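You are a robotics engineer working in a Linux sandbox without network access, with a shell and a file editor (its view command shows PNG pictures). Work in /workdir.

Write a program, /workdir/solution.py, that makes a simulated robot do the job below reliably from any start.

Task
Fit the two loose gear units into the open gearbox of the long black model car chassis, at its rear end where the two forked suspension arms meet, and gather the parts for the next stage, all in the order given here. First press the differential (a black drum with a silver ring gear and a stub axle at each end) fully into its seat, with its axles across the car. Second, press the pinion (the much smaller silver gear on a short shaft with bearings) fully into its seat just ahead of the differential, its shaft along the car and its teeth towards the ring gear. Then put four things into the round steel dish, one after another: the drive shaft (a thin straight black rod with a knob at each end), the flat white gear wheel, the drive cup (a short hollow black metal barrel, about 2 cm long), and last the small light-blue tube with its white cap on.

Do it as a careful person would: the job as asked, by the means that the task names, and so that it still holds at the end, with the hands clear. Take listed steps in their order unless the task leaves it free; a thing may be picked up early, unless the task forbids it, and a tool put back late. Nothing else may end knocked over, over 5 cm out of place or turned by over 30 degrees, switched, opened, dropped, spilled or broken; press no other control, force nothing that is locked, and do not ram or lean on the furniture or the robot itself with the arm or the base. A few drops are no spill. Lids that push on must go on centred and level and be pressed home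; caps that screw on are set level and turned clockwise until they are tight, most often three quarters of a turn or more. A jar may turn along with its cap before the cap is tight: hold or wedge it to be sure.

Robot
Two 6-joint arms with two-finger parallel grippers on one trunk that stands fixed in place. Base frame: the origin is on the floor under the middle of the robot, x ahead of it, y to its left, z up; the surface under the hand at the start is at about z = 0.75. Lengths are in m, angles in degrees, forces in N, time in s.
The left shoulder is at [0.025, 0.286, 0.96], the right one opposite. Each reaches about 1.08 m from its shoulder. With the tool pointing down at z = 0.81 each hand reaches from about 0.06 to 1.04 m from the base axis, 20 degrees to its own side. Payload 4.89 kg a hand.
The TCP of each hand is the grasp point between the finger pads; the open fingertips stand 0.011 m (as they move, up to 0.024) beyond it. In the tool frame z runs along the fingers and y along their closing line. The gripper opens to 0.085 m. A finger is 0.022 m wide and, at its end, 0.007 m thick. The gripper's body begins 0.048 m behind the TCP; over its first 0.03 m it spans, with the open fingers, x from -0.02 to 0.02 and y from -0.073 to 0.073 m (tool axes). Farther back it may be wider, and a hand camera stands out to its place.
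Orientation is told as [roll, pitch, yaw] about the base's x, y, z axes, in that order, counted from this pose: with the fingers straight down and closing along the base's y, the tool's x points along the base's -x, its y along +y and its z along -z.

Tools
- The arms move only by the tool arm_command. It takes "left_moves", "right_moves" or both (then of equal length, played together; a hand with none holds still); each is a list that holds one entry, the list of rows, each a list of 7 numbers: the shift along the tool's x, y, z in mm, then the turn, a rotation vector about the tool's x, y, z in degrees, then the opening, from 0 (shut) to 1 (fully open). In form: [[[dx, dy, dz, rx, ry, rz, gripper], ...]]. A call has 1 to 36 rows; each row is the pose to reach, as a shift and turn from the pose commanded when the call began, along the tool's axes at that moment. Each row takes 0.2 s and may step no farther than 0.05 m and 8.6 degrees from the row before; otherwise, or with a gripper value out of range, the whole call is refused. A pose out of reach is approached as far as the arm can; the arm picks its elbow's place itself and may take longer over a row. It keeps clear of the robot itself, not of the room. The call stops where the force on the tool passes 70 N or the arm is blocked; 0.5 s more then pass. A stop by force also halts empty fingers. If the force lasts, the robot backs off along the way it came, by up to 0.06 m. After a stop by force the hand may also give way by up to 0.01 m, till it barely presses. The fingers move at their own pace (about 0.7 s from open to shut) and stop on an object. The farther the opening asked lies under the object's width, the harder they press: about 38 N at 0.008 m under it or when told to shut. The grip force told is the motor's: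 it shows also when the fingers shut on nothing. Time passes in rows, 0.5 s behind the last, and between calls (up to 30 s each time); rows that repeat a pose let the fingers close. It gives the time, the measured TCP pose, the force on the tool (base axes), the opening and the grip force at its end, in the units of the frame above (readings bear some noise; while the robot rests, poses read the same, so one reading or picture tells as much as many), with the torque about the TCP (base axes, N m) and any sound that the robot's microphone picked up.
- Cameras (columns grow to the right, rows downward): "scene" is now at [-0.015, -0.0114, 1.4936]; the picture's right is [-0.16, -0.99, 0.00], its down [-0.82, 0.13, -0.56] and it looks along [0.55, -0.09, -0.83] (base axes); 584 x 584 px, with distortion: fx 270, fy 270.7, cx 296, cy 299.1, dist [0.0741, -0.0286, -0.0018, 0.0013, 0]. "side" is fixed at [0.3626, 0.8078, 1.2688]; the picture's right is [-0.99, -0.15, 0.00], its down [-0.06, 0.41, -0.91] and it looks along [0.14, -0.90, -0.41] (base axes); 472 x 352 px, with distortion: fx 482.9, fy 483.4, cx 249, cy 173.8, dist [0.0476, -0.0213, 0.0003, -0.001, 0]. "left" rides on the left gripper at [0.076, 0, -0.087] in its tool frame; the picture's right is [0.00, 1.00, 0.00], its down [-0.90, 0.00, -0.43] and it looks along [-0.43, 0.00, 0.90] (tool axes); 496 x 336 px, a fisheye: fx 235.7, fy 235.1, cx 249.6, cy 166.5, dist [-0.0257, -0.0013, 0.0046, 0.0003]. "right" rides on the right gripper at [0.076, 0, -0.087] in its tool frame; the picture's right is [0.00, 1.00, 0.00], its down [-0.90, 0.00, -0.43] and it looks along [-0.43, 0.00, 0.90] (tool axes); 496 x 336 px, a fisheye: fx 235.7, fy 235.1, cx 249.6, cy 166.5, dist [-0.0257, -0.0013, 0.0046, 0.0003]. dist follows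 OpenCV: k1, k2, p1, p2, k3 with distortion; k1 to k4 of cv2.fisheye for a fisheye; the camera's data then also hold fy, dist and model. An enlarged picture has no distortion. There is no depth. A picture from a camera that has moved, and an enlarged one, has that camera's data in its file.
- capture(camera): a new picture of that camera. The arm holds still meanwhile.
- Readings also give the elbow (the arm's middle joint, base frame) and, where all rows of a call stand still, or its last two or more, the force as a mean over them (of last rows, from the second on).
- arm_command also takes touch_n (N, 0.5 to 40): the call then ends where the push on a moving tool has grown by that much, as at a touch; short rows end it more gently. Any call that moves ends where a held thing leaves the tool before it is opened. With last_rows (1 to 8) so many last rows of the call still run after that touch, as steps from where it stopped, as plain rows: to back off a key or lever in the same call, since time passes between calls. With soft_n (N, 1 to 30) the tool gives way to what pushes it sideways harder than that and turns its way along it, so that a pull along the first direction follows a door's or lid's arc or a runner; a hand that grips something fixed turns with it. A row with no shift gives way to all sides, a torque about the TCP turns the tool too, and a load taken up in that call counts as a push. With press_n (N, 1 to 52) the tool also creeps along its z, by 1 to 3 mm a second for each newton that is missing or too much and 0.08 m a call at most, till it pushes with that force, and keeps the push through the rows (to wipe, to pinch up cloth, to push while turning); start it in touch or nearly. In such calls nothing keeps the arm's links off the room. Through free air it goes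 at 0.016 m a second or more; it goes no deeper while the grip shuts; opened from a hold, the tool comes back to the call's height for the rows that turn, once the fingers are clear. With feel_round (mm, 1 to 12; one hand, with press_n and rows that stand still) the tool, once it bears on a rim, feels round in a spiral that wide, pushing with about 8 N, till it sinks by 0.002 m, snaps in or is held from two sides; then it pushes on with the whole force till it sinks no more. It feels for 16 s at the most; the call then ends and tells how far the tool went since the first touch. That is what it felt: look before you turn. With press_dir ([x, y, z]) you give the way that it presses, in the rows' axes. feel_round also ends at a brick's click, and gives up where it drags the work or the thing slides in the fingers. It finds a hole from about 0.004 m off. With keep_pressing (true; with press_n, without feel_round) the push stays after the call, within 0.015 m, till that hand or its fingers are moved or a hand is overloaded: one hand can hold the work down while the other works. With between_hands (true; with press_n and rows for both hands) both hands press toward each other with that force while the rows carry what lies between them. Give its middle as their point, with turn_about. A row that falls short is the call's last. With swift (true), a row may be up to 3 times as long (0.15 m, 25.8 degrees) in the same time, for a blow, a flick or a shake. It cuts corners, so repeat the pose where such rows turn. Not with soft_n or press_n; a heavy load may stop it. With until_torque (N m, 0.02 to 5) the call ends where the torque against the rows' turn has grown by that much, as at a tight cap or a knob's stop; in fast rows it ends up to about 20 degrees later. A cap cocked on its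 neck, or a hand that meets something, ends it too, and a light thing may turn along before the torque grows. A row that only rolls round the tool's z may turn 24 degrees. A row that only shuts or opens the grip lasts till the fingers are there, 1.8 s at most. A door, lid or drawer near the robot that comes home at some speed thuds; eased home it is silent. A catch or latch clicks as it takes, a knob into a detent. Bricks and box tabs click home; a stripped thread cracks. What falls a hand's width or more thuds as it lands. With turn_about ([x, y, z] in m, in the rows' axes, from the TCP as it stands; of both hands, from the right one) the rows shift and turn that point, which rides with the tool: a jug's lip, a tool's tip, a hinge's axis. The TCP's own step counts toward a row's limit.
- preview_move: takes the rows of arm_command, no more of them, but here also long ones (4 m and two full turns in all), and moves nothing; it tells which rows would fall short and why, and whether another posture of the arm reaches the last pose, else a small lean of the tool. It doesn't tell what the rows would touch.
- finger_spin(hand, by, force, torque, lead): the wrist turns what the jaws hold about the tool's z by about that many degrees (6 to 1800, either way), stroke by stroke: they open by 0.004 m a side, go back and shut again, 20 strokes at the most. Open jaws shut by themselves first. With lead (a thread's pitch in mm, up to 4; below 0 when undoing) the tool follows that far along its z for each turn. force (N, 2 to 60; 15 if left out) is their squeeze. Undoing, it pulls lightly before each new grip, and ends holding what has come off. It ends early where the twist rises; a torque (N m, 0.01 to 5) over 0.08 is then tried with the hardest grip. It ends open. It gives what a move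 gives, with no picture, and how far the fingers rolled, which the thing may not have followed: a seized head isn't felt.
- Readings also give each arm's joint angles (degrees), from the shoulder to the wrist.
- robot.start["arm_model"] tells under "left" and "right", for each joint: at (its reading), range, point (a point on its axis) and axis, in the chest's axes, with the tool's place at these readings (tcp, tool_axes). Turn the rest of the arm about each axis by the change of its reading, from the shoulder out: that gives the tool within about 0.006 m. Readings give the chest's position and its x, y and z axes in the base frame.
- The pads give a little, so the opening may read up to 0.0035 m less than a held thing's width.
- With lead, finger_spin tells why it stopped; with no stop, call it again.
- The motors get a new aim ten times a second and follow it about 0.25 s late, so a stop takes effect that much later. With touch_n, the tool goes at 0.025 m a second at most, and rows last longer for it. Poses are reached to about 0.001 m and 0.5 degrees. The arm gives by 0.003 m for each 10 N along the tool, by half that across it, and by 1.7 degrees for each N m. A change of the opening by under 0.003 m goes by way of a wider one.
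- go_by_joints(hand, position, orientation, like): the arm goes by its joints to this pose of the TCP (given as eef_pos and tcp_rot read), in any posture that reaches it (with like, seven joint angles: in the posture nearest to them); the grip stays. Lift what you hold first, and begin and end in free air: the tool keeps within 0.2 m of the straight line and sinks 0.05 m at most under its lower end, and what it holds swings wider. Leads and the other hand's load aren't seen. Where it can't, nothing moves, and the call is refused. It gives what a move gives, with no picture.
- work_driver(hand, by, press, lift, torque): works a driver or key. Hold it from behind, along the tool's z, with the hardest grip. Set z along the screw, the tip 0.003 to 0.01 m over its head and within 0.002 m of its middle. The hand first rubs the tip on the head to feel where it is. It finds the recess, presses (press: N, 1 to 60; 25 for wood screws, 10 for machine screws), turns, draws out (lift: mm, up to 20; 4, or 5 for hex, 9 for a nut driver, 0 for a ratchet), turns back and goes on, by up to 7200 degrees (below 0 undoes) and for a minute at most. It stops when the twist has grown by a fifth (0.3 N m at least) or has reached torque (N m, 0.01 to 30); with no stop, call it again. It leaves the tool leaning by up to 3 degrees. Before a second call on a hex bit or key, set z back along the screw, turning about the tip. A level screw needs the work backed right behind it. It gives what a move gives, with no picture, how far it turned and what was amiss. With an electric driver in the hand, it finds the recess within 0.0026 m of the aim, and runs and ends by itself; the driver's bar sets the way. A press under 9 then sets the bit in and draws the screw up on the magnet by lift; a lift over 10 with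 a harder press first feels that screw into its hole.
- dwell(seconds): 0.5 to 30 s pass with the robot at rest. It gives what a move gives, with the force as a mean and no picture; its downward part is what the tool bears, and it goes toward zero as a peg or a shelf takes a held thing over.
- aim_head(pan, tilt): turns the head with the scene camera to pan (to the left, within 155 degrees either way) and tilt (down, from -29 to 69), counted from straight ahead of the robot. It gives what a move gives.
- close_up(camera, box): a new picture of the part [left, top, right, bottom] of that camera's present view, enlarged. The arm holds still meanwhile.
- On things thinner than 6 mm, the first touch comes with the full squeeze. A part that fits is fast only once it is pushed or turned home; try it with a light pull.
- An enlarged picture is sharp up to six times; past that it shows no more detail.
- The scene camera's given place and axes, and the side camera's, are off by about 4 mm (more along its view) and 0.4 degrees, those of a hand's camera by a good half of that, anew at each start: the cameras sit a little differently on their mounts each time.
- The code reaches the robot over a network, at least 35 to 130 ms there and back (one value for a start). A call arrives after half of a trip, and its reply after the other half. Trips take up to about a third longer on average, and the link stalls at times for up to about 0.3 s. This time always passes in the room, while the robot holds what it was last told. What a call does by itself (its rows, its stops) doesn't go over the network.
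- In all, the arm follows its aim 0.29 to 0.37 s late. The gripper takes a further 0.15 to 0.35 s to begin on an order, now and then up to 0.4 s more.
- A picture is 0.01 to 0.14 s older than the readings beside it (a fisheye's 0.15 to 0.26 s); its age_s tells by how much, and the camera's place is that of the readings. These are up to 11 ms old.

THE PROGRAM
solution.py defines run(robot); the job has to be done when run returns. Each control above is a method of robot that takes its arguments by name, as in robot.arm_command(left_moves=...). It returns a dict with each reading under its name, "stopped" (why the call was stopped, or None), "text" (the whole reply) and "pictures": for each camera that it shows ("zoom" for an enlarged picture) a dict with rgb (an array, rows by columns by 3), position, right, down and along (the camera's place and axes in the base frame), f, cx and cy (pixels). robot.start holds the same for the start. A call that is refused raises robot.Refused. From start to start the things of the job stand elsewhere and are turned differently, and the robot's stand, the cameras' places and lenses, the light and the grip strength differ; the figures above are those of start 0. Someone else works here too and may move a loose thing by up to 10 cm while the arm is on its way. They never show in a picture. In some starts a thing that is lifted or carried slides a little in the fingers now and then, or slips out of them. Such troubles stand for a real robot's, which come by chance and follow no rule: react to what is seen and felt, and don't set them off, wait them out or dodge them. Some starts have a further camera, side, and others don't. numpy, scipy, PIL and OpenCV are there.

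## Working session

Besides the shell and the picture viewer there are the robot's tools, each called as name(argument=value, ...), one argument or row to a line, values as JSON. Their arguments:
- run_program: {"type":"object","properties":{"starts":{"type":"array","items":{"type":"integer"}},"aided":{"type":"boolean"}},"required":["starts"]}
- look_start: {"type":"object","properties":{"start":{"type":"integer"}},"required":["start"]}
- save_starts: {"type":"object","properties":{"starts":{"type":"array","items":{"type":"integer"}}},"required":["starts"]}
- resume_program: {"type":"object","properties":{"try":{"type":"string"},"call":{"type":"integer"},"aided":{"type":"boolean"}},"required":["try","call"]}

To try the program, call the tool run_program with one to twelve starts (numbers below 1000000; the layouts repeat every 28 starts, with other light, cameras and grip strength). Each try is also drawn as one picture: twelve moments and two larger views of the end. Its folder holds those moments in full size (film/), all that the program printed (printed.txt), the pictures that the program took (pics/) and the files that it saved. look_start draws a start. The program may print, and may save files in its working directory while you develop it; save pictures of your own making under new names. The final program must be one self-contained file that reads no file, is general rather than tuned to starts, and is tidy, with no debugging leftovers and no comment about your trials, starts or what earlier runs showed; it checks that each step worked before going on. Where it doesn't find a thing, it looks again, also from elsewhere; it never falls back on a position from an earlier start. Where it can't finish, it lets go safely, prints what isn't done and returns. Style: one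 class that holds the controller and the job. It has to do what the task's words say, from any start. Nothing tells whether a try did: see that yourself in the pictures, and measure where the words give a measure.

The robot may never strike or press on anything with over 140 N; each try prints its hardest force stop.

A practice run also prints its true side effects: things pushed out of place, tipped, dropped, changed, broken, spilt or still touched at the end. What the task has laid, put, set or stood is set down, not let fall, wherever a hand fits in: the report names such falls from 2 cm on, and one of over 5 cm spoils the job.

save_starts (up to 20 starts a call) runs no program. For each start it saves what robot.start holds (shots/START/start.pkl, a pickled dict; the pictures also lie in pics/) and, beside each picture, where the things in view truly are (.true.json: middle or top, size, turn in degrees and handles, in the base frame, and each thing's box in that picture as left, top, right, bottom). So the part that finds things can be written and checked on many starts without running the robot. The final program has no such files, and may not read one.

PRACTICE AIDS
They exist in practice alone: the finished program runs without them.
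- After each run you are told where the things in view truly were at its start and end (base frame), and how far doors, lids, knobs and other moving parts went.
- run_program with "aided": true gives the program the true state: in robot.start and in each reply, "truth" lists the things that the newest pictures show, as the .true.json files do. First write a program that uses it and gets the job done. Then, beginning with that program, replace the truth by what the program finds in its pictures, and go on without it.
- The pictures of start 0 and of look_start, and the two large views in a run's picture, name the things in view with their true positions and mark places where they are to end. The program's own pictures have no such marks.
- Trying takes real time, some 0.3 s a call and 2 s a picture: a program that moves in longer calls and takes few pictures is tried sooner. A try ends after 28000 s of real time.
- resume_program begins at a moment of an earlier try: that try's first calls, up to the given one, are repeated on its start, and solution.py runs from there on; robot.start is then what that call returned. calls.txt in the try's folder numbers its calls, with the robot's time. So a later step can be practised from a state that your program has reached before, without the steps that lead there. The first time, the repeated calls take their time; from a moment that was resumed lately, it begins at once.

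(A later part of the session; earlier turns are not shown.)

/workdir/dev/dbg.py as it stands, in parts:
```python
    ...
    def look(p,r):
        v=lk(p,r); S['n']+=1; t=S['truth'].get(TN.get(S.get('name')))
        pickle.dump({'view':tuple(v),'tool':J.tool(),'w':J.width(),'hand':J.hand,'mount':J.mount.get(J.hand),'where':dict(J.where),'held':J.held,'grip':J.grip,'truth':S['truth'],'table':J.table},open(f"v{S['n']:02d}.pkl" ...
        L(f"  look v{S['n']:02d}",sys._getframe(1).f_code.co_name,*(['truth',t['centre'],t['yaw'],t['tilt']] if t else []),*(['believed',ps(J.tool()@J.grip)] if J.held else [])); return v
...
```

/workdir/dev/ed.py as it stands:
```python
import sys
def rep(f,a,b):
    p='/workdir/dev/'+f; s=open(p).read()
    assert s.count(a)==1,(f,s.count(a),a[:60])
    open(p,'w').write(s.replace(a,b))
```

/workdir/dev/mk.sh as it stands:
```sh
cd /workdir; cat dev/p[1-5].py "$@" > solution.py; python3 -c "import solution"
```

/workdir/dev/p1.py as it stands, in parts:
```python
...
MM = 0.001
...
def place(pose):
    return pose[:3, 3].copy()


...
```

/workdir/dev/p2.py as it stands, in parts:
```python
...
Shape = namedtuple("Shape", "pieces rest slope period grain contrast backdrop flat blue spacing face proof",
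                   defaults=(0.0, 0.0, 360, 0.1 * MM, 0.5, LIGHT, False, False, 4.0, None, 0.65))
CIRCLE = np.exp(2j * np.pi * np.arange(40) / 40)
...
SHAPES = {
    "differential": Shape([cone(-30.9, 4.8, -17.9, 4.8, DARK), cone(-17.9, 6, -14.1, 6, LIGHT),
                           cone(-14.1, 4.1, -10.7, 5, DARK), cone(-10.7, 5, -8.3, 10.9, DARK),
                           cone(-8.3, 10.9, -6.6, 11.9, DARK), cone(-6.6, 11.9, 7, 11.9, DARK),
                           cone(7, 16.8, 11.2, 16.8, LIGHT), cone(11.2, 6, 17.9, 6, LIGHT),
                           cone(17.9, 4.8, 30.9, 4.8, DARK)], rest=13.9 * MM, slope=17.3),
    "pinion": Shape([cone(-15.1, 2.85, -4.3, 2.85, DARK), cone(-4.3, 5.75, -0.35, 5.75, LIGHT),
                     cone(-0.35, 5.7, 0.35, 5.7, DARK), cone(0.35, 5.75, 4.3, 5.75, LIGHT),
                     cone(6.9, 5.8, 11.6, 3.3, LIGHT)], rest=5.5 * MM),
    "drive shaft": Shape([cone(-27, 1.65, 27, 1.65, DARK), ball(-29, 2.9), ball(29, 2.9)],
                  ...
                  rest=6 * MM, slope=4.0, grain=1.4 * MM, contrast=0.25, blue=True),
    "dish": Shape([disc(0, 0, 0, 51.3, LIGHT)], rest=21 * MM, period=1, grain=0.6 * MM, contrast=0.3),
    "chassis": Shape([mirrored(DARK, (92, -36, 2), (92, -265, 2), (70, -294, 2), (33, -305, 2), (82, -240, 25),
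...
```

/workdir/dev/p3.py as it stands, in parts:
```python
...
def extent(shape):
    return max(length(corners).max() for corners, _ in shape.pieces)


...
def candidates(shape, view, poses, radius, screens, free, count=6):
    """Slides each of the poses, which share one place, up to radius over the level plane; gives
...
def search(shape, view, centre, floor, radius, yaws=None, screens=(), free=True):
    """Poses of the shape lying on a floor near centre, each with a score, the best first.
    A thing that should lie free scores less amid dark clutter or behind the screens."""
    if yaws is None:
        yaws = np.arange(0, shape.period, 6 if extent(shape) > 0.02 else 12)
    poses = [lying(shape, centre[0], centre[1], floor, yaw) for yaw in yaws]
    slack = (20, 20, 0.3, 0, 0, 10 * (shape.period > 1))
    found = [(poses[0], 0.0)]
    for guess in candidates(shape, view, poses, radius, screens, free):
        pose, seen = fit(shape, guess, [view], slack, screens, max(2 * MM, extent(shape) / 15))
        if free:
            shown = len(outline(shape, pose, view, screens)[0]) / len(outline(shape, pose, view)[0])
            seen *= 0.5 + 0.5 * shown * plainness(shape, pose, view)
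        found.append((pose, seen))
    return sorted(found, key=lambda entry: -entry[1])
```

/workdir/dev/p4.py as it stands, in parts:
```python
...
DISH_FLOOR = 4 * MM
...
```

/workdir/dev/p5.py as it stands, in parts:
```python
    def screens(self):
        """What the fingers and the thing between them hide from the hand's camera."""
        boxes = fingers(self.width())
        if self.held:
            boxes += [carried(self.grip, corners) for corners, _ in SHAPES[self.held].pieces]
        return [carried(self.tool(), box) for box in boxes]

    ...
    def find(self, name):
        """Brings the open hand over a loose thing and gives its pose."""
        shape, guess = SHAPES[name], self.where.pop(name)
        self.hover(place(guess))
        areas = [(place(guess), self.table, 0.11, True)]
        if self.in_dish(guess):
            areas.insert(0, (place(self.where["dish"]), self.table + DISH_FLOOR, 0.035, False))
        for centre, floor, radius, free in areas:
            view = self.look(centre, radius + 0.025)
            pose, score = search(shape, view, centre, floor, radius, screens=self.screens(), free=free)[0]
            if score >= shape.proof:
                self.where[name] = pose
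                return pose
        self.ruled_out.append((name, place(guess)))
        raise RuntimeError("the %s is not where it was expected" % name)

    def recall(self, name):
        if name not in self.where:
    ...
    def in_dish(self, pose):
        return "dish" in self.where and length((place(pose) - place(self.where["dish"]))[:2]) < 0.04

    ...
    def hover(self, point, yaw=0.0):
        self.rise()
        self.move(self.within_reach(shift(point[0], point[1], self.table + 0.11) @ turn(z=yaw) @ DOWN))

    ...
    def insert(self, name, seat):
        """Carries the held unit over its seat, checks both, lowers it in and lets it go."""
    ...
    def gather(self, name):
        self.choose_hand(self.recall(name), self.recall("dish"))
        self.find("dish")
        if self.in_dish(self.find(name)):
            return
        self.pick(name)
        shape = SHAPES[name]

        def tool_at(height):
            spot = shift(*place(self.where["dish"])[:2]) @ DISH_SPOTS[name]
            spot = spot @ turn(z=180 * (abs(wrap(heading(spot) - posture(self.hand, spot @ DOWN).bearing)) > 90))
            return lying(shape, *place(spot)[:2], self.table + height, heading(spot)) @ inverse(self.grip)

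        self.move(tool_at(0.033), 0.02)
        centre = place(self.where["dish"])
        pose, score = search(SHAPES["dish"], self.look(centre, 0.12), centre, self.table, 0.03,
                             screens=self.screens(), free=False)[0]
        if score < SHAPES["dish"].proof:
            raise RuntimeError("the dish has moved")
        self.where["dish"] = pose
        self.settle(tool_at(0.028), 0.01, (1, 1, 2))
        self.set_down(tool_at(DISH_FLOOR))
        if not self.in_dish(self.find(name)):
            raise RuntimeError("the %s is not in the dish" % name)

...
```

View /workdir/v/a.png

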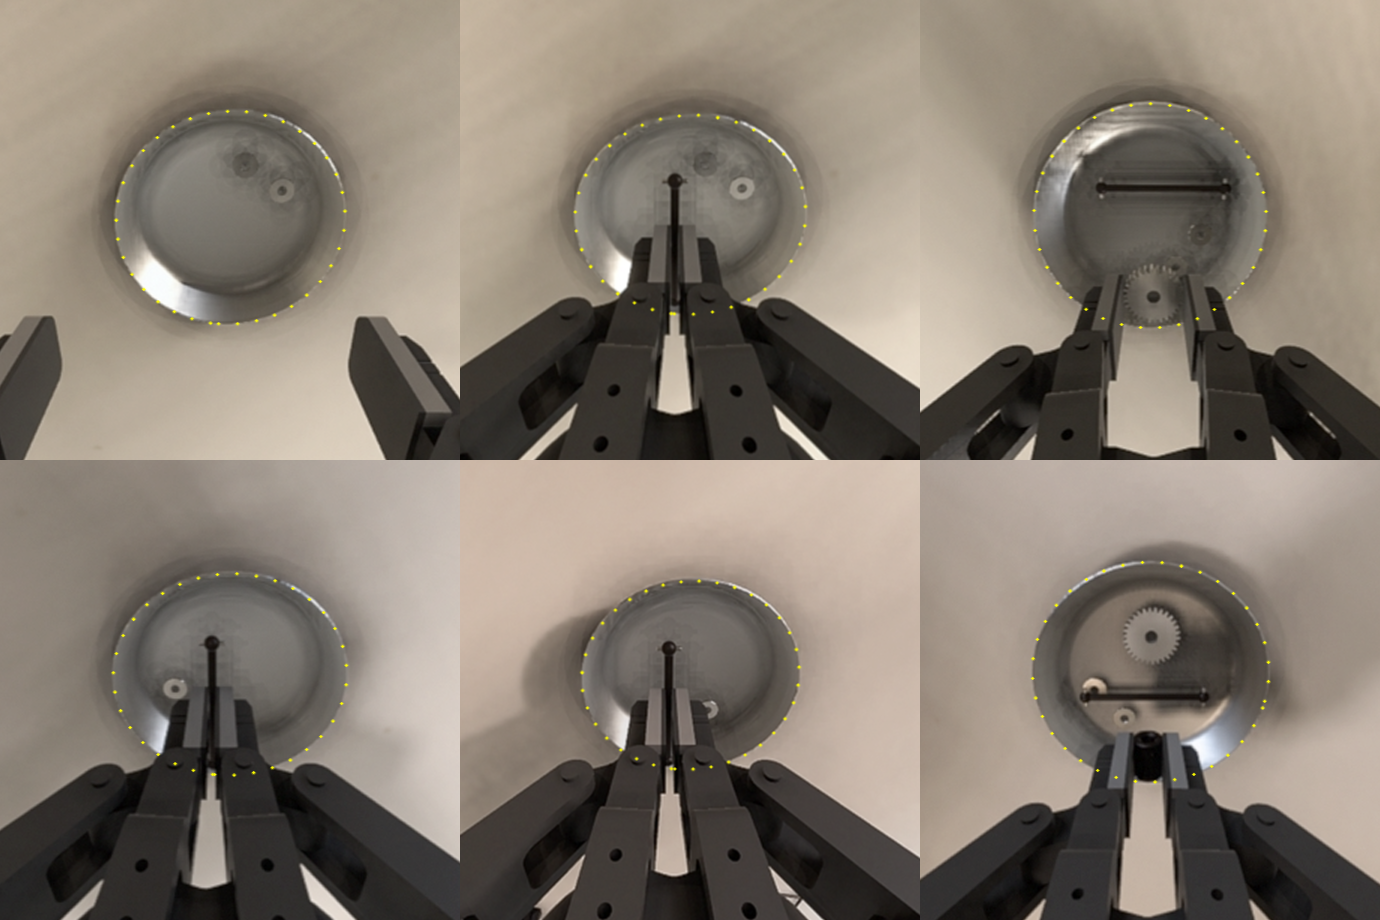

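```bash
cd /workdir; cat > /tmp/e3.py <<'E'
exec(open('/workdir/dev/ed.py').read())
rep('p2.py','None, 0.65))','None, 0.8))')
rep('p2.py','rest=13.9 * MM, slope=17.3)','rest=13.9 * MM, slope=17.3, proof=0.65)')
rep('p2.py','rest=5.5 * MM),','rest=5.5 * MM, proof=0.7),')
rep('p2.py','grain=0.6 * MM, contrast=0.3),','grain=0.6 * MM, contrast=0.3,\n                  proof=0.75),')
rep('p3.py','''    found = [(poses[0], 0.0)]
    for guess in candidates(shape, view, poses, radius, screens, free):''','''    found = []
    for guess in poses[:1] + candidates(shape, view, poses, radius, screens, free):''')
rep('p5.py','''        shape, guess = SHAPES[name], self.where.pop(name)
        self.hover(place(guess))
        areas = [(place(guess), self.table, 0.11, True)]
        if self.in_dish(guess):
            areas.insert(0, (place(self.where["dish"]), self.table + DISH_FLOOR, 0.035, False))
        for centre, floor, radius, free in areas:
            view = self.look(centre, radius + 0.025)
            pose, score = search(shape, view, centre, floor, radius, screens=self.screens(), free=free)[0]
            if score >= shape.proof:
                self.where[name] = pose
                return pose
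        self.ruled_out.append((name, place(guess)))
        raise RuntimeError("the %s is not where it was expected" % name)
''','''        shape, guess = SHAPES[name], self.where.pop(name)
        self.ruled_out.append((name, place(guess)))
        self.hover(place(guess))
        areas = [(place(guess), self.table, 0.025, True), (place(guess), self.table, 0.12, True)]
        if self.in_dish(guess):
            areas[0] = place(self.where["dish"]), self.table + DISH_FLOOR, 0.035, False
        for centre, floor, radius, free in areas:
            view = self.look(centre, radius + extent(shape))
            pose, score = search(shape, view, centre, floor, radius, screens=self.screens(), free=free)[0]
            if score >= shape.proof - (0.15 if radius > 0.1 else 0.05):
                self.ruled_out.pop()
                self.where[name] = pose
                return pose
        raise RuntimeError("the %s is not where it was expected" % name)
''')
rep('p5.py','''self.look(centre, 0.12), centre, self.table, 0.03,''','''self.look(centre, 0.08), centre, self.table, 0.03,''')
rep('p5.py','if score < SHAPES["dish"].proof:','if score < 0.6:')
E
python3 /tmp/e3.py && sh dev/mk.sh dev/dbg.py
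```

```text
(no output)
```

run_program(
  starts=[1,2,4,5,6,7,9,10,11,12,13,14],
  aided=true,
)

```text
start 1: the program ran to its end; ended at 379 s after 203 calls; force stops 0; side effects: none; picture: runs/016_start1/film.png
truly, at the start (base frame, m): model car chassis middle [0.893, -0.221, 0.766], turned -179.0 degrees; drive shaft middle [0.472, -0.268, 0.753], turned -33.0 degrees; steel parts dish middle [0.376, -0.036, 0.76], turned 151.0 degrees; spur gear middle [0.331, -0.192, 0.752], turned 63.0 degrees; drive cup middle [0.804, 0.082, 0.756], turned 47.0 degrees; thread lock tube middle [0.729, 0.188, 0.756], turned 39.0 degrees; small screwdriver middle [0.635, 0.264, 0.758], turned 7.0 degrees; gearbox cover middle [0.738, -0.232, 0.761], turned 176.0 degrees; crown gear middle [0.617, -0.1, 0.765], turned to -0.0 degrees (shut 0.0, open 360.0); differential middle [0.614, -0.1, 0.764], turned 180.0 degrees; hub carrier middle [0.568, -0.514, 0.766], turned -70.0 degrees; 3 mm silver hex key middle [0.612, 0.309, 0.751], turned -10.0 degrees; model rear wing middle [0.74, -0.45, 0.781], turned -6.0 degrees; white cap middle [0.71, 0.211, 0.758], turned 39.0 degrees; pinion shaft middle [0.6, 0.001, 0.756], turned to -0.0 degrees (shut 0.0, open 360.0); hub carrier middle [0.567, -0.561, 0.766], turned -120.0 degrees
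truly, at the end (base frame, m): model car chassis middle [0.893, -0.221, 0.766], turned -179.0 degrees; drive shaft middle [0.369, -0.045, 0.758], turned 0.0 degrees; steel parts dish middle [0.376, -0.036, 0.76], turned 151.0 degrees; spur gear middle [0.376, -0.013, 0.756], turned 134.0 degrees; drive cup middle [0.376, -0.064, 0.76], turned 0.0 degrees; thread lock tube middle [0.375, -0.034, 0.761], turned -93.0 degrees; instruction sheet middle [0.385, 0.65, 0.75], its own corners [[0.273, 0.713, 0.75], [0.288, 0.565, 0.75], [0.497, 0.587, 0.75], [0.482, 0.735, 0.75]], 100% lying open; hub carrier middle [0.567, -0.561, 0.766], turned -120.0 degrees; hub carrier middle [0.568, -0.514, 0.766], turned -70.0 degrees; parts scale tare button middle [0.579, 0.495, 0.769], slid to -0.0 (shut 0.0, open 0.002); model shock absorber middle [0.567, -0.615, 0.757], turned -90.0 degrees; model shock absorber middle [0.567, -0.65, 0.757], turned -90.0 degrees; shock absorber rod middle [0.592, -0.615, 0.757], slid to -0.0 (shut 0.0, open 0.011); shock absorber rod middle [0.592, -0.65, 0.757], slid to -0.0 (shut 0.0, open 0.011); tester switch middle [0.64, -0.59, 0.78], slid to 0.0 (shut 0.0, open 0.01); tester knob middle [0.67, -0.595, 0.782], turned to 45.0 degrees (shut 0.0, open 135.0)
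truly, parts that move: crown gear turns from 0 (shut) to 360 (open) degrees: -0 at the start, -1.1 to 0.5 on the way, 0.4 at the end; pinion shaft turns from 0 (shut) to 360 (open) degrees: -0 at the start, -0 to -0 on the way, -0 at the end; parts scale tare button slides from 0 (shut) to 2 (open) mm: -0 at the start, -0 to -0 on the way, -0 at the end; shock absorber rod slides from 0 (shut) to 11 (open) mm: -0 at the start, -0 to -0 on the way, -0 at the end; tester switch slides from 0 (shut) to 10 (open) mm: 0 at the start, 0 to 0 on the way, 0 at the end; tester knob turns from 0 (shut) to 135 (open) degrees: 45 at the start, 45 to 45 on the way, 45 at the end; right suspension arm turns from 0 (shut) to 22 (open) degrees: -0 at the start, -0 to -0 on the way, -0 at the end; left suspension arm turns from 0 (shut) to 22 (open) degrees: -0 at the start, -0 to -0 on the way, -0 at the end

start 2: the program ran to its end; ended at 383 s after 199 calls; force stops 0; side effects: none; picture: runs/016_start2/film.png
truly, at the start (base frame, m): model car chassis middle [0.843, -0.171, 0.766], turned -179.0 degrees; drive shaft middle [0.42, -0.168, 0.753], turned -69.0 degrees; steel parts dish middle [0.405, 0.006, 0.76], turned -167.0 degrees; spur gear middle [0.37, -0.245, 0.752], turned -170.0 degrees; drive cup middle [0.754, 0.132, 0.756], turned 47.0 degrees; thread lock tube middle [0.679, 0.238, 0.756], turned 39.0 degrees; white cap middle [0.66, 0.261, 0.758], turned 39.0 degrees; small screwdriver middle [0.585, 0.314, 0.758], turned 7.0 degrees; cocktail stick middle [0.723, 0.242, 0.751], turned -18.0 degrees; 3 mm silver hex key middle [0.562, 0.359, 0.751], turned -10.0 degrees; crown gear middle [0.567, -0.05, 0.765], turned to -0.0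 degrees (shut 0.0, open 360.0); differential middle [0.564, -0.05, 0.764], turned 180.0 degrees; gearbox cover middle [0.688, -0.182, 0.761], turned 176.0 degrees; art brush middle [0.615, 0.43, 0.755], turned 2.0 degrees; cocktail stick middle [0.785, 0.275, 0.751], turned -59.0 degrees; 2 mm black hex key middle [0.65, 0.075, 0.751], turned -102.0 degrees
truly, at the end (base frame, m): model car chassis middle [0.843, -0.171, 0.766], turned -179.0 degrees; drive shaft middle [0.406, -0.003, 0.758], turned 0.0 degrees; steel parts dish middle [0.405, 0.006, 0.76], turned -167.0 degrees; spur gear middle [0.405, 0.031, 0.756], turned -91.0 degrees; drive cup middle [0.406, -0.021, 0.76], turned 0.0 degrees; thread lock tube middle [0.403, 0.011, 0.76], turned -91.0 degrees; parts scale tare button middle [0.529, 0.545, 0.769], slid to -0.0 (shut 0.0, open 0.002); model shock absorber middle [0.516, -0.565, 0.757], turned -90.0 degrees; model shock absorber middle [0.516, -0.6, 0.757], turned -90.0 degrees; hub carrier middle [0.517, -0.512, 0.766], turned -120.0 degrees; shock absorber rod middle [0.542, -0.565, 0.757], slid to -0.0 (shut 0.0, open 0.011); hub carrier middle [0.518, -0.464, 0.766], turned -70.0 degrees; tester knob middle [0.62, -0.545, 0.782], turned to 45.0 degrees (shut 0.0, open 135.0); instruction sheet middle [0.335, 0.7, 0.75], its own corners [[0.223, 0.763, 0.75], [0.238, 0.615, 0.75], [0.447, 0.637, 0.75], [0.432, 0.784, 0.75]], 100% lying open; parts scale middle [0.615, 0.6, 0.759], turned -90.0 degrees; servo tester middle [0.631, -0.545, 0.763], turned -90.0 degrees
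truly, parts that move: crown gear turns from 0 (shut) to 360 (open) degrees: -0 at the start, -0.3 to 2.6 on the way, 2.1 at the end; parts scale tare button slides from 0 (shut) to 2 (open) mm: -0 at the start, -0 to -0 on the way, -0 at the end; shock absorber rod slides from 0 (shut) to 11 (open) mm: -0 at the start, -0 to -0 on the way, -0 at the end; tester switch slides from 0 (shut) to 10 (open) mm: 0 at the start, 0 to 0 on the way, 0 at the end; tester knob turns from 0 (shut) to 135 (open) degrees: 45 at the start, 45 to 45 on the way, 45 at the end; left suspension arm turns from 0 (shut) to 22 (open) degrees: -0 at the start, -0 to -0 on the way, -0 at the end; right suspension arm turns from 0 (shut) to 22 (open) degrees: -0 at the start, -0 to -0 on the way, -0 at the end; pinion shaft turns from 0 (shut) to 360 (open) degrees: -0 at the start, -0 to -0 on the way, 0 at the end

start 4: the program ran to its end; ended at 379 s after 195 calls; force stops 0; side effects: none; picture: runs/016_start4/film.png
truly, at the start (base frame, m): model car chassis middle [0.843, -0.171, 0.766], turned -179.0 degrees; drive shaft middle [0.426, -0.194, 0.753], turned -95.0 degrees; steel parts dish middle [0.412, 0.085, 0.76], turned -140.0 degrees; spur gear middle [0.367, -0.22, 0.752], turned -103.0 degrees; drive cup middle [0.754, 0.132, 0.756], turned 47.0 degrees; thread lock tube middle [0.679, 0.238, 0.756], turned 39.0 degrees; gearbox cover middle [0.688, -0.182, 0.761], turned 176.0 degrees; pinion shaft middle [0.55, 0.051, 0.756], turned to -0.0 degrees (shut 0.0, open 360.0); pinion in its bearings middle [0.55, 0.05, 0.756], turned 180.0 degrees; model rear wing middle [0.69, -0.4, 0.781], turned -6.0 degrees; steel washer middle [0.43,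 0.104, 0.755], turned -100.0 degrees; steel washer middle [0.44, 0.085, 0.755], turned -140.0 degrees; small screwdriver middle [0.585, 0.314, 0.758], turned 7.0 degrees; 2 mm black hex key middle [0.65, 0.075, 0.751], turned -102.0 degrees; white cap middle [0.66, 0.261, 0.758], turned 39.0 degrees; crown gear middle [0.567, -0.05, 0.765], turned to -0.0 degrees (shut 0.0, open 360.0)
truly, at the end (base frame, m): model car chassis middle [0.843, -0.171, 0.766], turned -179.0 degrees; drive shaft middle [0.412, 0.076, 0.757], turned -180.0 degrees; steel parts dish middle [0.412, 0.085, 0.76], turned -140.0 degrees; spur gear middle [0.414, 0.11, 0.757], turned -38.0 degrees; drive cup middle [0.413, 0.06, 0.76], turned 0.0 degrees; thread lock tube middle [0.409, 0.088, 0.76], turned -93.0 degrees; wheel nut middle [0.515, -0.51, 0.78], turned -120.0 degrees; parts scale tare button middle [0.529, 0.545, 0.769], slid to -0.0 (shut 0.0, open 0.002); model shock absorber middle [0.516, -0.565, 0.757], turned -90.0 degrees; model shock absorber middle [0.516, -0.6, 0.757], turned -90.0 degrees; hub carrier middle [0.517, -0.512, 0.766], turned -120.0 degrees; shock absorber rod middle [0.542, -0.565, 0.757], slid to -0.0 (shut 0.0, open 0.011); shock absorber rod middle [0.542, -0.6, 0.757], slid to -0.0 (shut 0.0, open 0.011); hub carrier middle [0.518, -0.464, 0.766], turned -70.0 degrees; tester switch middle [0.59, -0.54, 0.78], slid to 0.0 (shut 0.0, open 0.01); tester knob middle [0.62, -0.545, 0.782], turned to 45.0 degrees (shut 0.0, open 135.0)
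truly, parts that move: pinion shaft turns from 0 (shut) to 360 (open) degrees: -0 at the start, -0 to -0 on the way, -0 at the end; crown gear turns from 0 (shut) to 360 (open) degrees: -0 at the start, -1.6 to 1.5 on the way, -1.6 at the end; parts scale tare button slides from 0 (shut) to 2 (open) mm: -0 at the start, -0 to -0 on the way, -0 at the end; shock absorber rod slides from 0 (shut) to 11 (open) mm: -0 at the start, -0 to -0 on the way, -0 at the end; tester switch slides from 0 (shut) to 10 (open) mm: 0 at the start, 0 to 0 on the way, 0 at the end; tester knob turns from 0 (shut) to 135 (open) degrees: 45 at the start, 45 to 45 on the way, 45 at the end; right suspension arm turns from 0 (shut) to 22 (open) degrees: -0 at the start, -0 to -0 on the way, -0 at the end; left suspension arm turns from 0 (shut) to 22 (open) degrees: -0 at the start, -0 to -0 on the way, -0 at the end

start 5: the program ran to its end; ended at 357 s after 203 calls; force stops 0; side effects: none; picture: runs/016_start5/film.png
truly, at the start (base frame, m): model car chassis middle [0.893, -0.221, 0.766], turned -179.0 degrees; drive shaft middle [0.519, -0.268, 0.753], turned -166.0 degrees; steel parts dish middle [0.437, 0.041, 0.76], turned 57.0 degrees; spur gear middle [0.341, -0.242, 0.752], turned 33.0 degrees; drive cup middle [0.804, 0.082, 0.756], turned 47.0 degrees; thread lock tube middle [0.729, 0.188, 0.756], turned 39.0 degrees; small screwdriver middle [0.635, 0.264, 0.758], turned 7.0 degrees; model rear wing middle [0.74, -0.45, 0.781], turned -6.0 degrees; gearbox cover middle [0.738, -0.232, 0.761], turned 176.0 degrees; hub carrier middle [0.568, -0.514, 0.766], turned -70.0 degrees; 3 mm silver hex key middle [0.612, 0.309, 0.751], turned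 -10.0 degrees; crown gear middle [0.617, -0.1, 0.765], turned to -0.0 degrees (shut 0.0, open 360.0); white cap middle [0.71, 0.211, 0.758], turned 39.0 degrees; hub carrier middle [0.567, -0.561, 0.766], turned -120.0 degrees; steel washer middle [0.41, 0.032, 0.755], turned 57.0 degrees; steel washer middle [0.425, 0.018, 0.755], turned 97.0 degrees
truly, at the end (base frame, m): model car chassis middle [0.893, -0.221, 0.766], turned -179.0 degrees; drive shaft middle [0.437, 0.032, 0.758], turned -180.0 degrees; steel parts dish middle [0.437, 0.041, 0.76], turned 57.0 degrees; spur gear middle [0.436, 0.064, 0.756], turned 113.0 degrees; drive cup middle [0.435, 0.017, 0.76], turned 0.0 degrees; thread lock tube middle [0.435, 0.043, 0.76], turned -91.0 degrees; instruction sheet middle [0.385, 0.65, 0.75], its own corners [[0.273, 0.713, 0.75], [0.288, 0.565, 0.75], [0.497, 0.587, 0.75], [0.482, 0.735, 0.75]], 100% lying open; hub carrier middle [0.567, -0.561, 0.766], turned -120.0 degrees; hub carrier middle [0.568, -0.514, 0.766], turned -70.0 degrees; parts scale tare button middle [0.579, 0.495, 0.769], slid to -0.0 (shut 0.0, open 0.002); model shock absorber middle [0.567, -0.615, 0.757], turned -90.0 degrees; model shock absorber middle [0.567, -0.65, 0.757], turned -90.0 degrees; shock absorber rod middle [0.592, -0.615, 0.757], slid to -0.0 (shut 0.0, open 0.011); shock absorber rod middle [0.592, -0.65, 0.757], slid to -0.0 (shut 0.0, open 0.011); tester switch middle [0.64, -0.59, 0.78], slid to 0.0 (shut 0.0, open 0.01); tester knob middle [0.67, -0.595, 0.782], turned to 45.0 degrees (shut 0.0, open 135.0)
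truly, parts that move: crown gear turns from 0 (shut) to 360 (open) degrees: -0 at the start, -0.3 to 2.9 on the way, 2.9 at the end; parts scale tare button slides from 0 (shut) to 2 (open) mm: -0 at the start, -0 to -0 on the way, -0 at the end; tester switch slides from 0 (shut) to 10 (open) mm: 0 at the start, 0 to 0 on the way, 0 at the end; shock absorber rod slides from 0 (shut) to 11 (open) mm: -0 at the start, -0 to -0 on the way, -0 at the end; tester knob turns from 0 (shut) to 135 (open) degrees: 45 at the start, 45 to 45 on the way, 45 at the end; right suspension arm turns from 0 (shut) to 22 (open) degrees: -0 at the start, -0 to -0 on the way, -0 at the end; left suspension arm turns from 0 (shut) to 22 (open) degrees: -0 at the start, -0 to -0 on the way, -0 at the end; pinion shaft turns from 0 (shut) to 360 (open) degrees: -0 at the start, -0 to -0 on the way, -0 at the end

start 6: the program ran to its end; ended at 373 s after 206 calls; force stops 0; side effects: none; picture: runs/016_start6/film.png
truly, at the start (base frame, m): model car chassis middle [0.893, -0.221, 0.766], turned -179.0 degrees; drive shaft middle [0.495, -0.163, 0.753], turned -34.0 degrees; steel parts dish middle [0.494, 0.062, 0.76], turned -158.0 degrees; spur gear middle [0.424, -0.192, 0.752], turned 164.0 degrees; drive cup middle [0.804, 0.082, 0.756], turned 47.0 degrees; thread lock tube middle [0.729, 0.188, 0.756], turned 39.0 degrees; small screwdriver middle [0.635, 0.264, 0.758], turned 7.0 degrees; pinion shaft middle [0.6, 0.001, 0.756], turned to -0.0 degrees (shut 0.0, open 360.0); 3 mm silver hex key middle [0.612, 0.309, 0.751], turned -10.0 degrees; white cap middle [0.71, 0.211, 0.758], turned 39.0 degrees; hub carrier middle [0.568, -0.514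, 0.766], turned -70.0 degrees; 2 mm black hex key middle [0.7, 0.025, 0.751], turned -102.0 degrees; model rear wing middle [0.74, -0.45, 0.781], turned -6.0 degrees; gearbox cover middle [0.738, -0.232, 0.761], turned 176.0 degrees; cocktail stick middle [0.773, 0.192, 0.751], turned -18.0 degrees; hub carrier middle [0.567, -0.561, 0.766], turned -120.0 degrees
truly, at the end (base frame, m): model car chassis middle [0.893, -0.221, 0.766], turned -179.0 degrees; drive shaft middle [0.494, 0.052, 0.758], turned -2.0 degrees; steel parts dish middle [0.494, 0.062, 0.76], turned -158.0 degrees; spur gear middle [0.494, 0.085, 0.756], turned -121.0 degrees; drive cup middle [0.494, 0.038, 0.76], turned 0.0 degrees; thread lock tube middle [0.493, 0.064, 0.761], turned -95.0 degrees; instruction sheet middle [0.385, 0.65, 0.75], its own corners [[0.273, 0.713, 0.75], [0.288, 0.565, 0.75], [0.497, 0.587, 0.75], [0.482, 0.735, 0.75]], 100% lying open; hub carrier middle [0.567, -0.561, 0.766], turned -120.0 degrees; hub carrier middle [0.568, -0.514, 0.766], turned -70.0 degrees; parts scale tare button middle [0.579, 0.495, 0.769], slid to -0.0 (shut 0.0, open 0.002); model shock absorber middle [0.567, -0.615, 0.757], turned -90.0 degrees; model shock absorber middle [0.567, -0.65, 0.757], turned -90.0 degrees; shock absorber rod middle [0.592, -0.615, 0.757], slid to -0.0 (shut 0.0, open 0.011); shock absorber rod middle [0.592, -0.65, 0.757], slid to -0.0 (shut 0.0, open 0.011); tester switch middle [0.64, -0.59, 0.78], slid to 0.0 (shut 0.0, open 0.01); tester knob middle [0.67, -0.595, 0.782], turned to 45.0 degrees (shut 0.0, open 135.0)
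truly, parts that move: pinion shaft turns from 0 (shut) to 360 (open) degrees: -0 at the start, -0 to -0 on the way, 0 at the end; parts scale tare button slides from 0 (shut) to 2 (open) mm: -0 at the start, -0 to -0 on the way, -0 at the end; crown gear turns from 0 (shut) to 360 (open) degrees: -0 at the start, -0 to 6.3 on the way, 2.9 at the end; shock absorber rod slides from 0 (shut) to 11 (open) mm: -0 at the start, -0 to -0 on the way, -0 at the end; tester switch slides from 0 (shut) to 10 (open) mm: 0 at the start, 0 to 0 on the way, 0 at the end; tester knob turns from 0 (shut) to 135 (open) degrees: 45 at the start, 45 to 45 on the way, 45 at the end; left suspension arm turns from 0 (shut) to 22 (open) degrees: -0 at the start, -0 to -0 on the way, -0 at the end; right suspension arm turns from 0 (shut) to 22 (open) degrees: -0 at the start, -0 to -0 on the way, -0 at the end

start 7: the program ran to its end; ended at 360 s after 193 calls; force stops 0; side effects: none; picture: runs/016_start7/film.png
truly, at the start (base frame, m): model car chassis middle [0.843, -0.171, 0.766], turned -179.0 degrees; drive shaft middle [0.387, -0.112, 0.753], turned -24.0 degrees; steel parts dish middle [0.453, -0.011, 0.76], turned 72.0 degrees; spur gear middle [0.36, -0.231, 0.752], turned 116.0 degrees; drive cup middle [0.754, 0.132, 0.756], turned 47.0 degrees; thread lock tube middle [0.679, 0.238, 0.756], turned 39.0 degrees; model rear wing middle [0.69, -0.4, 0.781], turned -6.0 degrees; white cap middle [0.66, 0.261, 0.758], turned 39.0 degrees; gearbox cover middle [0.688, -0.182, 0.761], turned 176.0 degrees; small screwdriver middle [0.585, 0.314, 0.758], turned 7.0 degrees; cocktail stick middle [0.723, 0.242, 0.751], turned -18.0 degrees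; 3 mm silver hex key middle [0.562, 0.359, 0.751], turned -10.0 degrees; cocktail stick middle [0.785, 0.275, 0.751], turned -59.0 degrees; art brush middle [0.615, 0.43, 0.755], turned 2.0 degrees; grease pot lid middle [0.75, 0.47, 0.779], turned -80.0 degrees; art brush middle [0.6, 0.458, 0.755], turned -1.0 degrees
truly, at the end (base frame, m): model car chassis middle [0.843, -0.171, 0.766], turned -179.0 degrees; drive shaft middle [0.452, -0.021, 0.757], turned -1.0 degrees; steel parts dish middle [0.453, -0.011, 0.76], turned 72.0 degrees; spur gear middle [0.454, 0.011, 0.756], turned -165.0 degrees; drive cup middle [0.453, -0.035, 0.761], turned 8.0 degrees; thread lock tube middle [0.452, -0.009, 0.76], turned -95.0 degrees; parts scale tare button middle [0.529, 0.545, 0.769], slid to -0.0 (shut 0.0, open 0.002); model shock absorber middle [0.516, -0.565, 0.757], turned -90.0 degrees; model shock absorber middle [0.516, -0.6, 0.757], turned -90.0 degrees; hub carrier middle [0.517, -0.512, 0.766], turned -120.0 degrees; shock absorber rod middle [0.542, -0.565, 0.757], slid to -0.0 (shut 0.0, open 0.011); shock absorber rod middle [0.542, -0.6, 0.757], slid to -0.0 (shut 0.0, open 0.011); hub carrier middle [0.518, -0.464, 0.766], turned -70.0 degrees; tester knob middle [0.62, -0.545, 0.782], turned to 45.0 degrees (shut 0.0, open 135.0); instruction sheet middle [0.335, 0.7, 0.75], its own corners [[0.223, 0.763, 0.75], [0.238, 0.615, 0.75], [0.447, 0.637, 0.75], [0.432, 0.784, 0.75]], 100% lying open; parts scale middle [0.615, 0.6, 0.759], turned -90.0 degrees
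truly, parts that move: parts scale tare button slides from 0 (shut) to 2 (open) mm: -0 at the start, -0 to -0 on the way, -0 at the end; shock absorber rod slides from 0 (shut) to 11 (open) mm: -0 at the start, -0 to -0 on the way, -0 at the end; tester switch slides from 0 (shut) to 10 (open) mm: 0 at the start, 0 to 0 on the way, 0 at the end; tester knob turns from 0 (shut) to 135 (open) degrees: 45 at the start, 45 to 45 on the way, 45 at the end; right suspension arm turns from 0 (shut) to 22 (open) degrees: -0 at the start, -0 to -0 on the way, -0 at the end; left suspension arm turns from 0 (shut) to 22 (open) degrees: -0 at the start, -0 to -0 on the way, -0 at the end; crown gear turns from 0 (shut) to 360 (open) degrees: -0 at the start, -2.4 to 0.1 on the way, -1.7 at the end; pinion shaft turns from 0 (shut) to 360 (open) degrees: -0 at the start, -0 to -0 on the way, -0 at the end

start 9: the program ran to its end; ended at 245 s after 149 calls; force stops 0; side effects: none; picture: runs/016_start9/film.png
truly, at the start (base frame, m): model car chassis middle [0.893, -0.271, 0.766], turned -179.0 degrees; drive shaft middle [0.494, -0.22, 0.753], turned -174.0 degrees; steel parts dish middle [0.499, -0.025, 0.76], turned -102.0 degrees; spur gear middle [0.42, -0.237, 0.752], turned -84.0 degrees; drive cup middle [0.804, 0.032, 0.756], turned 47.0 degrees; thread lock tube middle [0.729, 0.138, 0.756], turned 39.0 degrees; small screwdriver middle [0.635, 0.214, 0.758], turned 7.0 degrees; steel washer middle [0.501, 0.001, 0.755], turned -62.0 degrees; 3 mm silver hex key middle [0.612, 0.259, 0.751], turned -10.0 degrees; pinion shaft middle [0.6, -0.049, 0.756], turned to -0.0 degrees (shut 0.0, open 360.0); crown gear middle [0.617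, -0.15, 0.765], turned to -0.0 degrees (shut 0.0, open 360.0); differential middle [0.614, -0.15, 0.764], turned 180.0 degrees; art brush middle [0.665, 0.33, 0.755], turned 2.0 degrees; gearbox cover middle [0.738, -0.282, 0.761], turned 176.0 degrees; art brush middle [0.65, 0.358, 0.755], turned -1.0 degrees; model rear wing middle [0.74, -0.5, 0.781], turned -6.0 degrees
truly, at the end (base frame, m): model car chassis middle [0.893, -0.271, 0.766], turned -179.0 degrees; drive shaft middle [0.494, -0.22, 0.753], turned -174.0 degrees; steel parts dish middle [0.499, -0.025, 0.76], turned -102.0 degrees; spur gear middle [0.42, -0.237, 0.752], turned -84.0 degrees; drive cup middle [0.804, 0.032, 0.756], turned 47.0 degrees; thread lock tube middle [0.729, 0.138, 0.756], turned 39.0 degrees; instruction sheet middle [0.385, 0.6, 0.75], its own corners [[0.273, 0.663, 0.75], [0.288, 0.515, 0.75], [0.497, 0.537, 0.75], [0.482, 0.685, 0.75]], 100% lying open; hub carrier middle [0.568, -0.564, 0.766], turned -70.0 degrees; hub carrier middle [0.567, -0.611, 0.766], turned -120.0 degrees; model shock absorber middle [0.567, -0.665, 0.757], turned -90.0 degrees; parts scale tare button middle [0.579, 0.445, 0.769], slid to -0.0 (shut 0.0, open 0.002); shock absorber rod middle [0.592, -0.665, 0.757], slid to -0.0 (shut 0.0, open 0.011); model shock absorber middle [0.567, -0.7, 0.757], turned -90.0 degrees; tester switch middle [0.64, -0.64, 0.78], slid to 0.0 (shut 0.0, open 0.01); shock absorber rod middle [0.592, -0.7, 0.757], slid to -0.0 (shut 0.0, open 0.011); tester knob middle [0.67, -0.645, 0.782], turned to 45.0 degrees (shut 0.0, open 135.0)
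truly, parts that move: pinion shaft turns from 0 (shut) to 360 (open) degrees: -0 at the start, -0 to -0 on the way, -0 at the end; crown gear turns from 0 (shut) to 360 (open) degrees: -0 at the start, -2.4 to 0.7 on the way, -2.4 at the end; parts scale tare button slides from 0 (shut) to 2 (open) mm: -0 at the start, -0 to -0 on the way, -0 at the end; shock absorber rod slides from 0 (shut) to 11 (open) mm: -0 at the start, -0 to -0 on the way, -0 at the end; tester switch slides from 0 (shut) to 10 (open) mm: 0 at the start, 0 to 0 on the way, 0 at the end; tester knob turns from 0 (shut) to 135 (open) degrees: 45 at the start, 45 to 45 on the way, 45 at the end; right suspension arm turns from 0 (shut) to 22 (open) degrees: -0 at the start, -0 to -0 on the way, -0 at the end; left suspension arm turns from 0 (shut) to 22 (open) degrees: -0 at the start, -0 to -0 on the way, -0 at the end
Trying again: stopped in row 7 (right hand): the held thing left the tool; the commanded pose is now the measured one
Trying again: the differential didn't snap in
Trying again: the differential is not where it was expected
Trying again: the differential is not where it was expected
Trying again: a place is out of the right hand's reach
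Trying again: the differential is not where it was expected
Not done: differential, pinion, drive shaft, white gear, drive cup, tube (too many tries)

start 10: the program ran to its end; ended at 335 s after 208 calls; force stops 0; side effects: pinion bearings tipped; picture: runs/016_start10/film.png
truly, at the start (base frame, m): model car chassis middle [0.843, -0.171, 0.766], turned -179.0 degrees; drive shaft middle [0.433, -0.164, 0.753], turned -172.0 degrees; steel parts dish middle [0.444, 0.025, 0.76], turned 40.0 degrees; spur gear middle [0.403, -0.237, 0.752], turned -141.0 degrees; drive cup middle [0.754, 0.132, 0.756], turned 47.0 degrees; thread lock tube middle [0.679, 0.238, 0.756], turned 39.0 degrees; white cap middle [0.66, 0.261, 0.758], turned 39.0 degrees; gearbox cover middle [0.688, -0.182, 0.761], turned 176.0 degrees; small screwdriver middle [0.585, 0.314, 0.758], turned 7.0 degrees; 3 mm silver hex key middle [0.562, 0.359, 0.751], turned -10.0 degrees; model rear wing middle [0.69, -0.4, 0.781], turned -6.0 degrees; crown gear middle [0.567, -0.05, 0.765], turned to -0.0 degrees (shut 0.0, open 360.0); differential middle [0.564, -0.05, 0.764], turned 180.0 degrees; art brush middle [0.615, 0.43, 0.755], turned 2.0 degrees; grease pot lid middle [0.75, 0.47, 0.779], turned -80.0 degrees; 2 mm black hex key middle [0.65, 0.075, 0.751], turned -102.0 degrees
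truly, at the end (base frame, m): model car chassis middle [0.839, -0.169, 0.766], turned -178.0 degrees; drive shaft middle [0.433, -0.164, 0.753], turned -172.0 degrees; steel parts dish middle [0.444, 0.025, 0.76], turned 40.0 degrees; spur gear middle [0.403, -0.237, 0.752], turned -141.0 degrees; drive cup middle [0.754, 0.132, 0.756], turned 47.0 degrees; thread lock tube middle [0.679, 0.238, 0.756], turned 39.0 degrees; wheel nut middle [0.515, -0.51, 0.78], turned -120.0 degrees; parts scale tare button middle [0.529, 0.545, 0.769], slid to -0.0 (shut 0.0, open 0.002); model shock absorber middle [0.516, -0.565, 0.757], turned -90.0 degrees; model shock absorber middle [0.516, -0.6, 0.757], turned -90.0 degrees; hub carrier middle [0.517, -0.512, 0.766], turned -120.0 degrees; shock absorber rod middle [0.542, -0.565, 0.757], slid to -0.0 (shut 0.0, open 0.011); shock absorber rod middle [0.542, -0.6, 0.757], slid to -0.0 (shut 0.0, open 0.011); hub carrier middle [0.518, -0.464, 0.766], turned -70.0 degrees; tester switch middle [0.59, -0.54, 0.78], slid to 0.0 (shut 0.0, open 0.01); tester knob middle [0.62, -0.545, 0.782], turned to 45.0 degrees (shut 0.0, open 135.0)
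truly, parts that move: crown gear turns from 0 (shut) to 360 (open) degrees: -0 at the start, -3.1 to -0 on the way, -3.1 at the end; parts scale tare button slides from 0 (shut) to 2 (open) mm: -0 at the start, -0 to -0 on the way, -0 at the end; shock absorber rod slides from 0 (shut) to 11 (open) mm: -0 at the start, -0 to -0 on the way, -0 at the end; tester switch slides from 0 (shut) to 10 (open) mm: 0 at the start, 0 to 0 on the way, 0 at the end; tester knob turns from 0 (shut) to 135 (open) degrees: 45 at the start, 45 to 45 on the way, 45 at the end; right suspension arm turns from 0 (shut) to 22 (open) degrees: -0 at the start, -0 to -0 on the way, -0 at the end; left suspension arm turns from 0 (shut) to 22 (open) degrees: -0 at the start, -0 to -0 on the way, -0 at the end; pinion shaft turns from 0 (shut) to 360 (open) degrees: -0 at the start, -0.4 to -0 on the way, -0.1 at the end
Trying again: stopped in row 14 (left hand): the held thing left the tool; the commanded pose is now the measured one
Trying again: the pinion is not where it was expected
Trying again: the chassis has moved
Trying again: the pinion didn't snap in
Trying again: the pinion is not where it was expected
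Trying again: a place is out of the left hand's reach
Not done: pinion, drive shaft, white gear, drive cup, tube (too many tries)

start 11: the program ran to its end; ended at 366 s after 203 calls; force stops 0; side effects: none; picture: runs/016_start11/film.png
truly, at the start (base frame, m): model car chassis middle [0.893, -0.271, 0.766], turned -179.0 degrees; drive shaft middle [0.483, -0.195, 0.753], turned 45.0 degrees; steel parts dish middle [0.507, -0.033, 0.76], turned -70.0 degrees; spur gear middle [0.404, -0.292, 0.752], turned -95.0 degrees; drive cup middle [0.804, 0.032, 0.756], turned 47.0 degrees; thread lock tube middle [0.729, 0.138, 0.756], turned 39.0 degrees; small screwdriver middle [0.635, 0.214, 0.758], turned 7.0 degrees; white cap middle [0.71, 0.161, 0.758], turned 39.0 degrees; 3 mm silver hex key middle [0.612, 0.259, 0.751], turned -10.0 degrees; steel washer middle [0.517, -0.006, 0.755], turned -70.0 degrees; model rear wing middle [0.74, -0.5, 0.781], turned -6.0 degrees; steel washer middle [0.495, -0.01, 0.755], turned -30.0 degrees; pinion shaft middle [0.6, -0.049, 0.756], turned to -0.0 degrees (shut 0.0, open 360.0); pinion in its bearings middle [0.6, -0.05, 0.756], turned 180.0 degrees; 2 mm black hex key middle [0.7, -0.025, 0.751], turned -102.0 degrees; cocktail stick middle [0.773, 0.142, 0.751], turned -18.0 degrees
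truly, at the end (base frame, m): model car chassis middle [0.893, -0.271, 0.766], turned -179.0 degrees; drive shaft middle [0.508, -0.043, 0.757], turned 0.0 degrees; steel parts dish middle [0.507, -0.033, 0.76], turned -70.0 degrees; spur gear middle [0.508, -0.009, 0.758], turned -6.0 degrees; drive cup middle [0.506, -0.057, 0.76], turned 0.0 degrees; thread lock tube middle [0.504, -0.031, 0.76], turned -91.0 degrees; instruction sheet middle [0.385, 0.6, 0.75], its own corners [[0.273, 0.663, 0.75], [0.288, 0.515, 0.75], [0.497, 0.537, 0.75], [0.482, 0.684, 0.75]], 100% lying open; hub carrier middle [0.568, -0.564, 0.766], turned -70.0 degrees; hub carrier middle [0.567, -0.612, 0.766], turned -120.0 degrees; parts scale tare button middle [0.579, 0.445, 0.769], slid to -0.0 (shut 0.0, open 0.002); model shock absorber middle [0.566, -0.665, 0.757], turned -90.0 degrees; shock absorber rod middle [0.592, -0.665, 0.757], slid to -0.0 (shut 0.0, open 0.011); model shock absorber middle [0.566, -0.7, 0.757], turned -90.0 degrees; tester knob middle [0.67, -0.645, 0.782], turned to 45.0 degrees (shut 0.0, open 135.0); parts scale middle [0.665, 0.5, 0.759], turned -90.0 degrees; servo tester middle [0.681, -0.645, 0.763], turned -90.0 degrees
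truly, parts that move: pinion shaft turns from 0 (shut) to 360 (open) degrees: -0 at the start, -0 to -0 on the way, -0 at the end; parts scale tare button slides from 0 (shut) to 2 (open) mm: -0 at the start, -0 to -0 on the way, -0 at the end; tester switch slides from 0 (shut) to 10 (open) mm: 0 at the start, 0 to 0 on the way, 0 at the end; crown gear turns from 0 (shut) to 360 (open) degrees: -0 at the start, -0 to 1.1 on the way, 0.7 at the end; shock absorber rod slides from 0 (shut) to 11 (open) mm: -0 at the start, -0 to -0 on the way, -0 at the end; tester knob turns from 0 (shut) to 135 (open) degrees: 45 at the start, 45 to 45 on the way, 45 at the end; right suspension arm turns from 0 (shut) to 22 (open) degrees: -0 at the start, -0 to -0 on the way, -0 at the end; left suspension arm turns from 0 (shut) to 22 (open) degrees: -0 at the start, -0 to -0 on the way, -0 at the end

start 12: the program ran to its end; ended at 369 s after 204 calls; force stops 0; side effects: none; picture: runs/016_start12/film.png
truly, at the start (base frame, m): model car chassis middle [0.893, -0.221, 0.766], turned -179.0 degrees; drive shaft middle [0.468, -0.26, 0.753], turned 68.0 degrees; steel parts dish middle [0.429, 0.04, 0.76], turned -88.0 degrees; spur gear middle [0.38, -0.209, 0.752], turned -83.0 degrees; drive cup middle [0.804, 0.082, 0.756], turned 47.0 degrees; thread lock tube middle [0.729, 0.188, 0.756], turned 39.0 degrees; model rear wing middle [0.74, -0.45, 0.781], turned -6.0 degrees; gearbox cover middle [0.738, -0.232, 0.761], turned 176.0 degrees; steel washer middle [0.446, 0.063, 0.755], turned -88.0 degrees; small screwdriver middle [0.635, 0.264, 0.758], turned 7.0 degrees; steel washer middle [0.425, 0.066, 0.755], turned -48.0 degrees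; pinion shaft middle [0.6, 0.001, 0.756], turned to -0.0 degrees (shut 0.0, open 360.0); pinion in its bearings middle [0.6, 0.0, 0.756], turned 180.0 degrees; nine volt battery middle [0.719, -0.579, 0.778], turned -90.0 degrees; wheel nut middle [0.565, -0.515, 0.78], turned -70.0 degrees; white cap middle [0.71, 0.211, 0.758], turned 39.0 degrees
truly, at the end (base frame, m): model car chassis middle [0.893, -0.221, 0.766], turned -179.0 degrees; drive shaft middle [0.428, 0.03, 0.757], turned 0.0 degrees; steel parts dish middle [0.429, 0.04, 0.76], turned -88.0 degrees; spur gear middle [0.429, 0.064, 0.758], turned -3.0 degrees; drive cup middle [0.428, 0.012, 0.76], turned -1.0 degrees; thread lock tube middle [0.428, 0.043, 0.76], turned -90.0 degrees; wheel nut middle [0.565, -0.515, 0.78], turned -70.0 degrees; instruction sheet middle [0.385, 0.65, 0.75], its own corners [[0.273, 0.713, 0.75], [0.288, 0.565, 0.75], [0.497, 0.587, 0.75], [0.482, 0.734, 0.75]], 100% lying open; hub carrier middle [0.567, -0.562, 0.766], turned -120.0 degrees; hub carrier middle [0.568, -0.514, 0.766], turned -70.0 degrees; parts scale tare button middle [0.579, 0.495, 0.769], slid to -0.0 (shut 0.0, open 0.002); model shock absorber middle [0.566, -0.615, 0.757], turned -90.0 degrees; model shock absorber middle [0.566, -0.65, 0.757], turned -90.0 degrees; shock absorber rod middle [0.592, -0.615, 0.757], slid to -0.0 (shut 0.0, open 0.011); tester switch middle [0.64, -0.59, 0.78], slid to 0.0 (shut 0.0, open 0.01); tester knob middle [0.67, -0.595, 0.782], turned to 45.0 degrees (shut 0.0, open 135.0)
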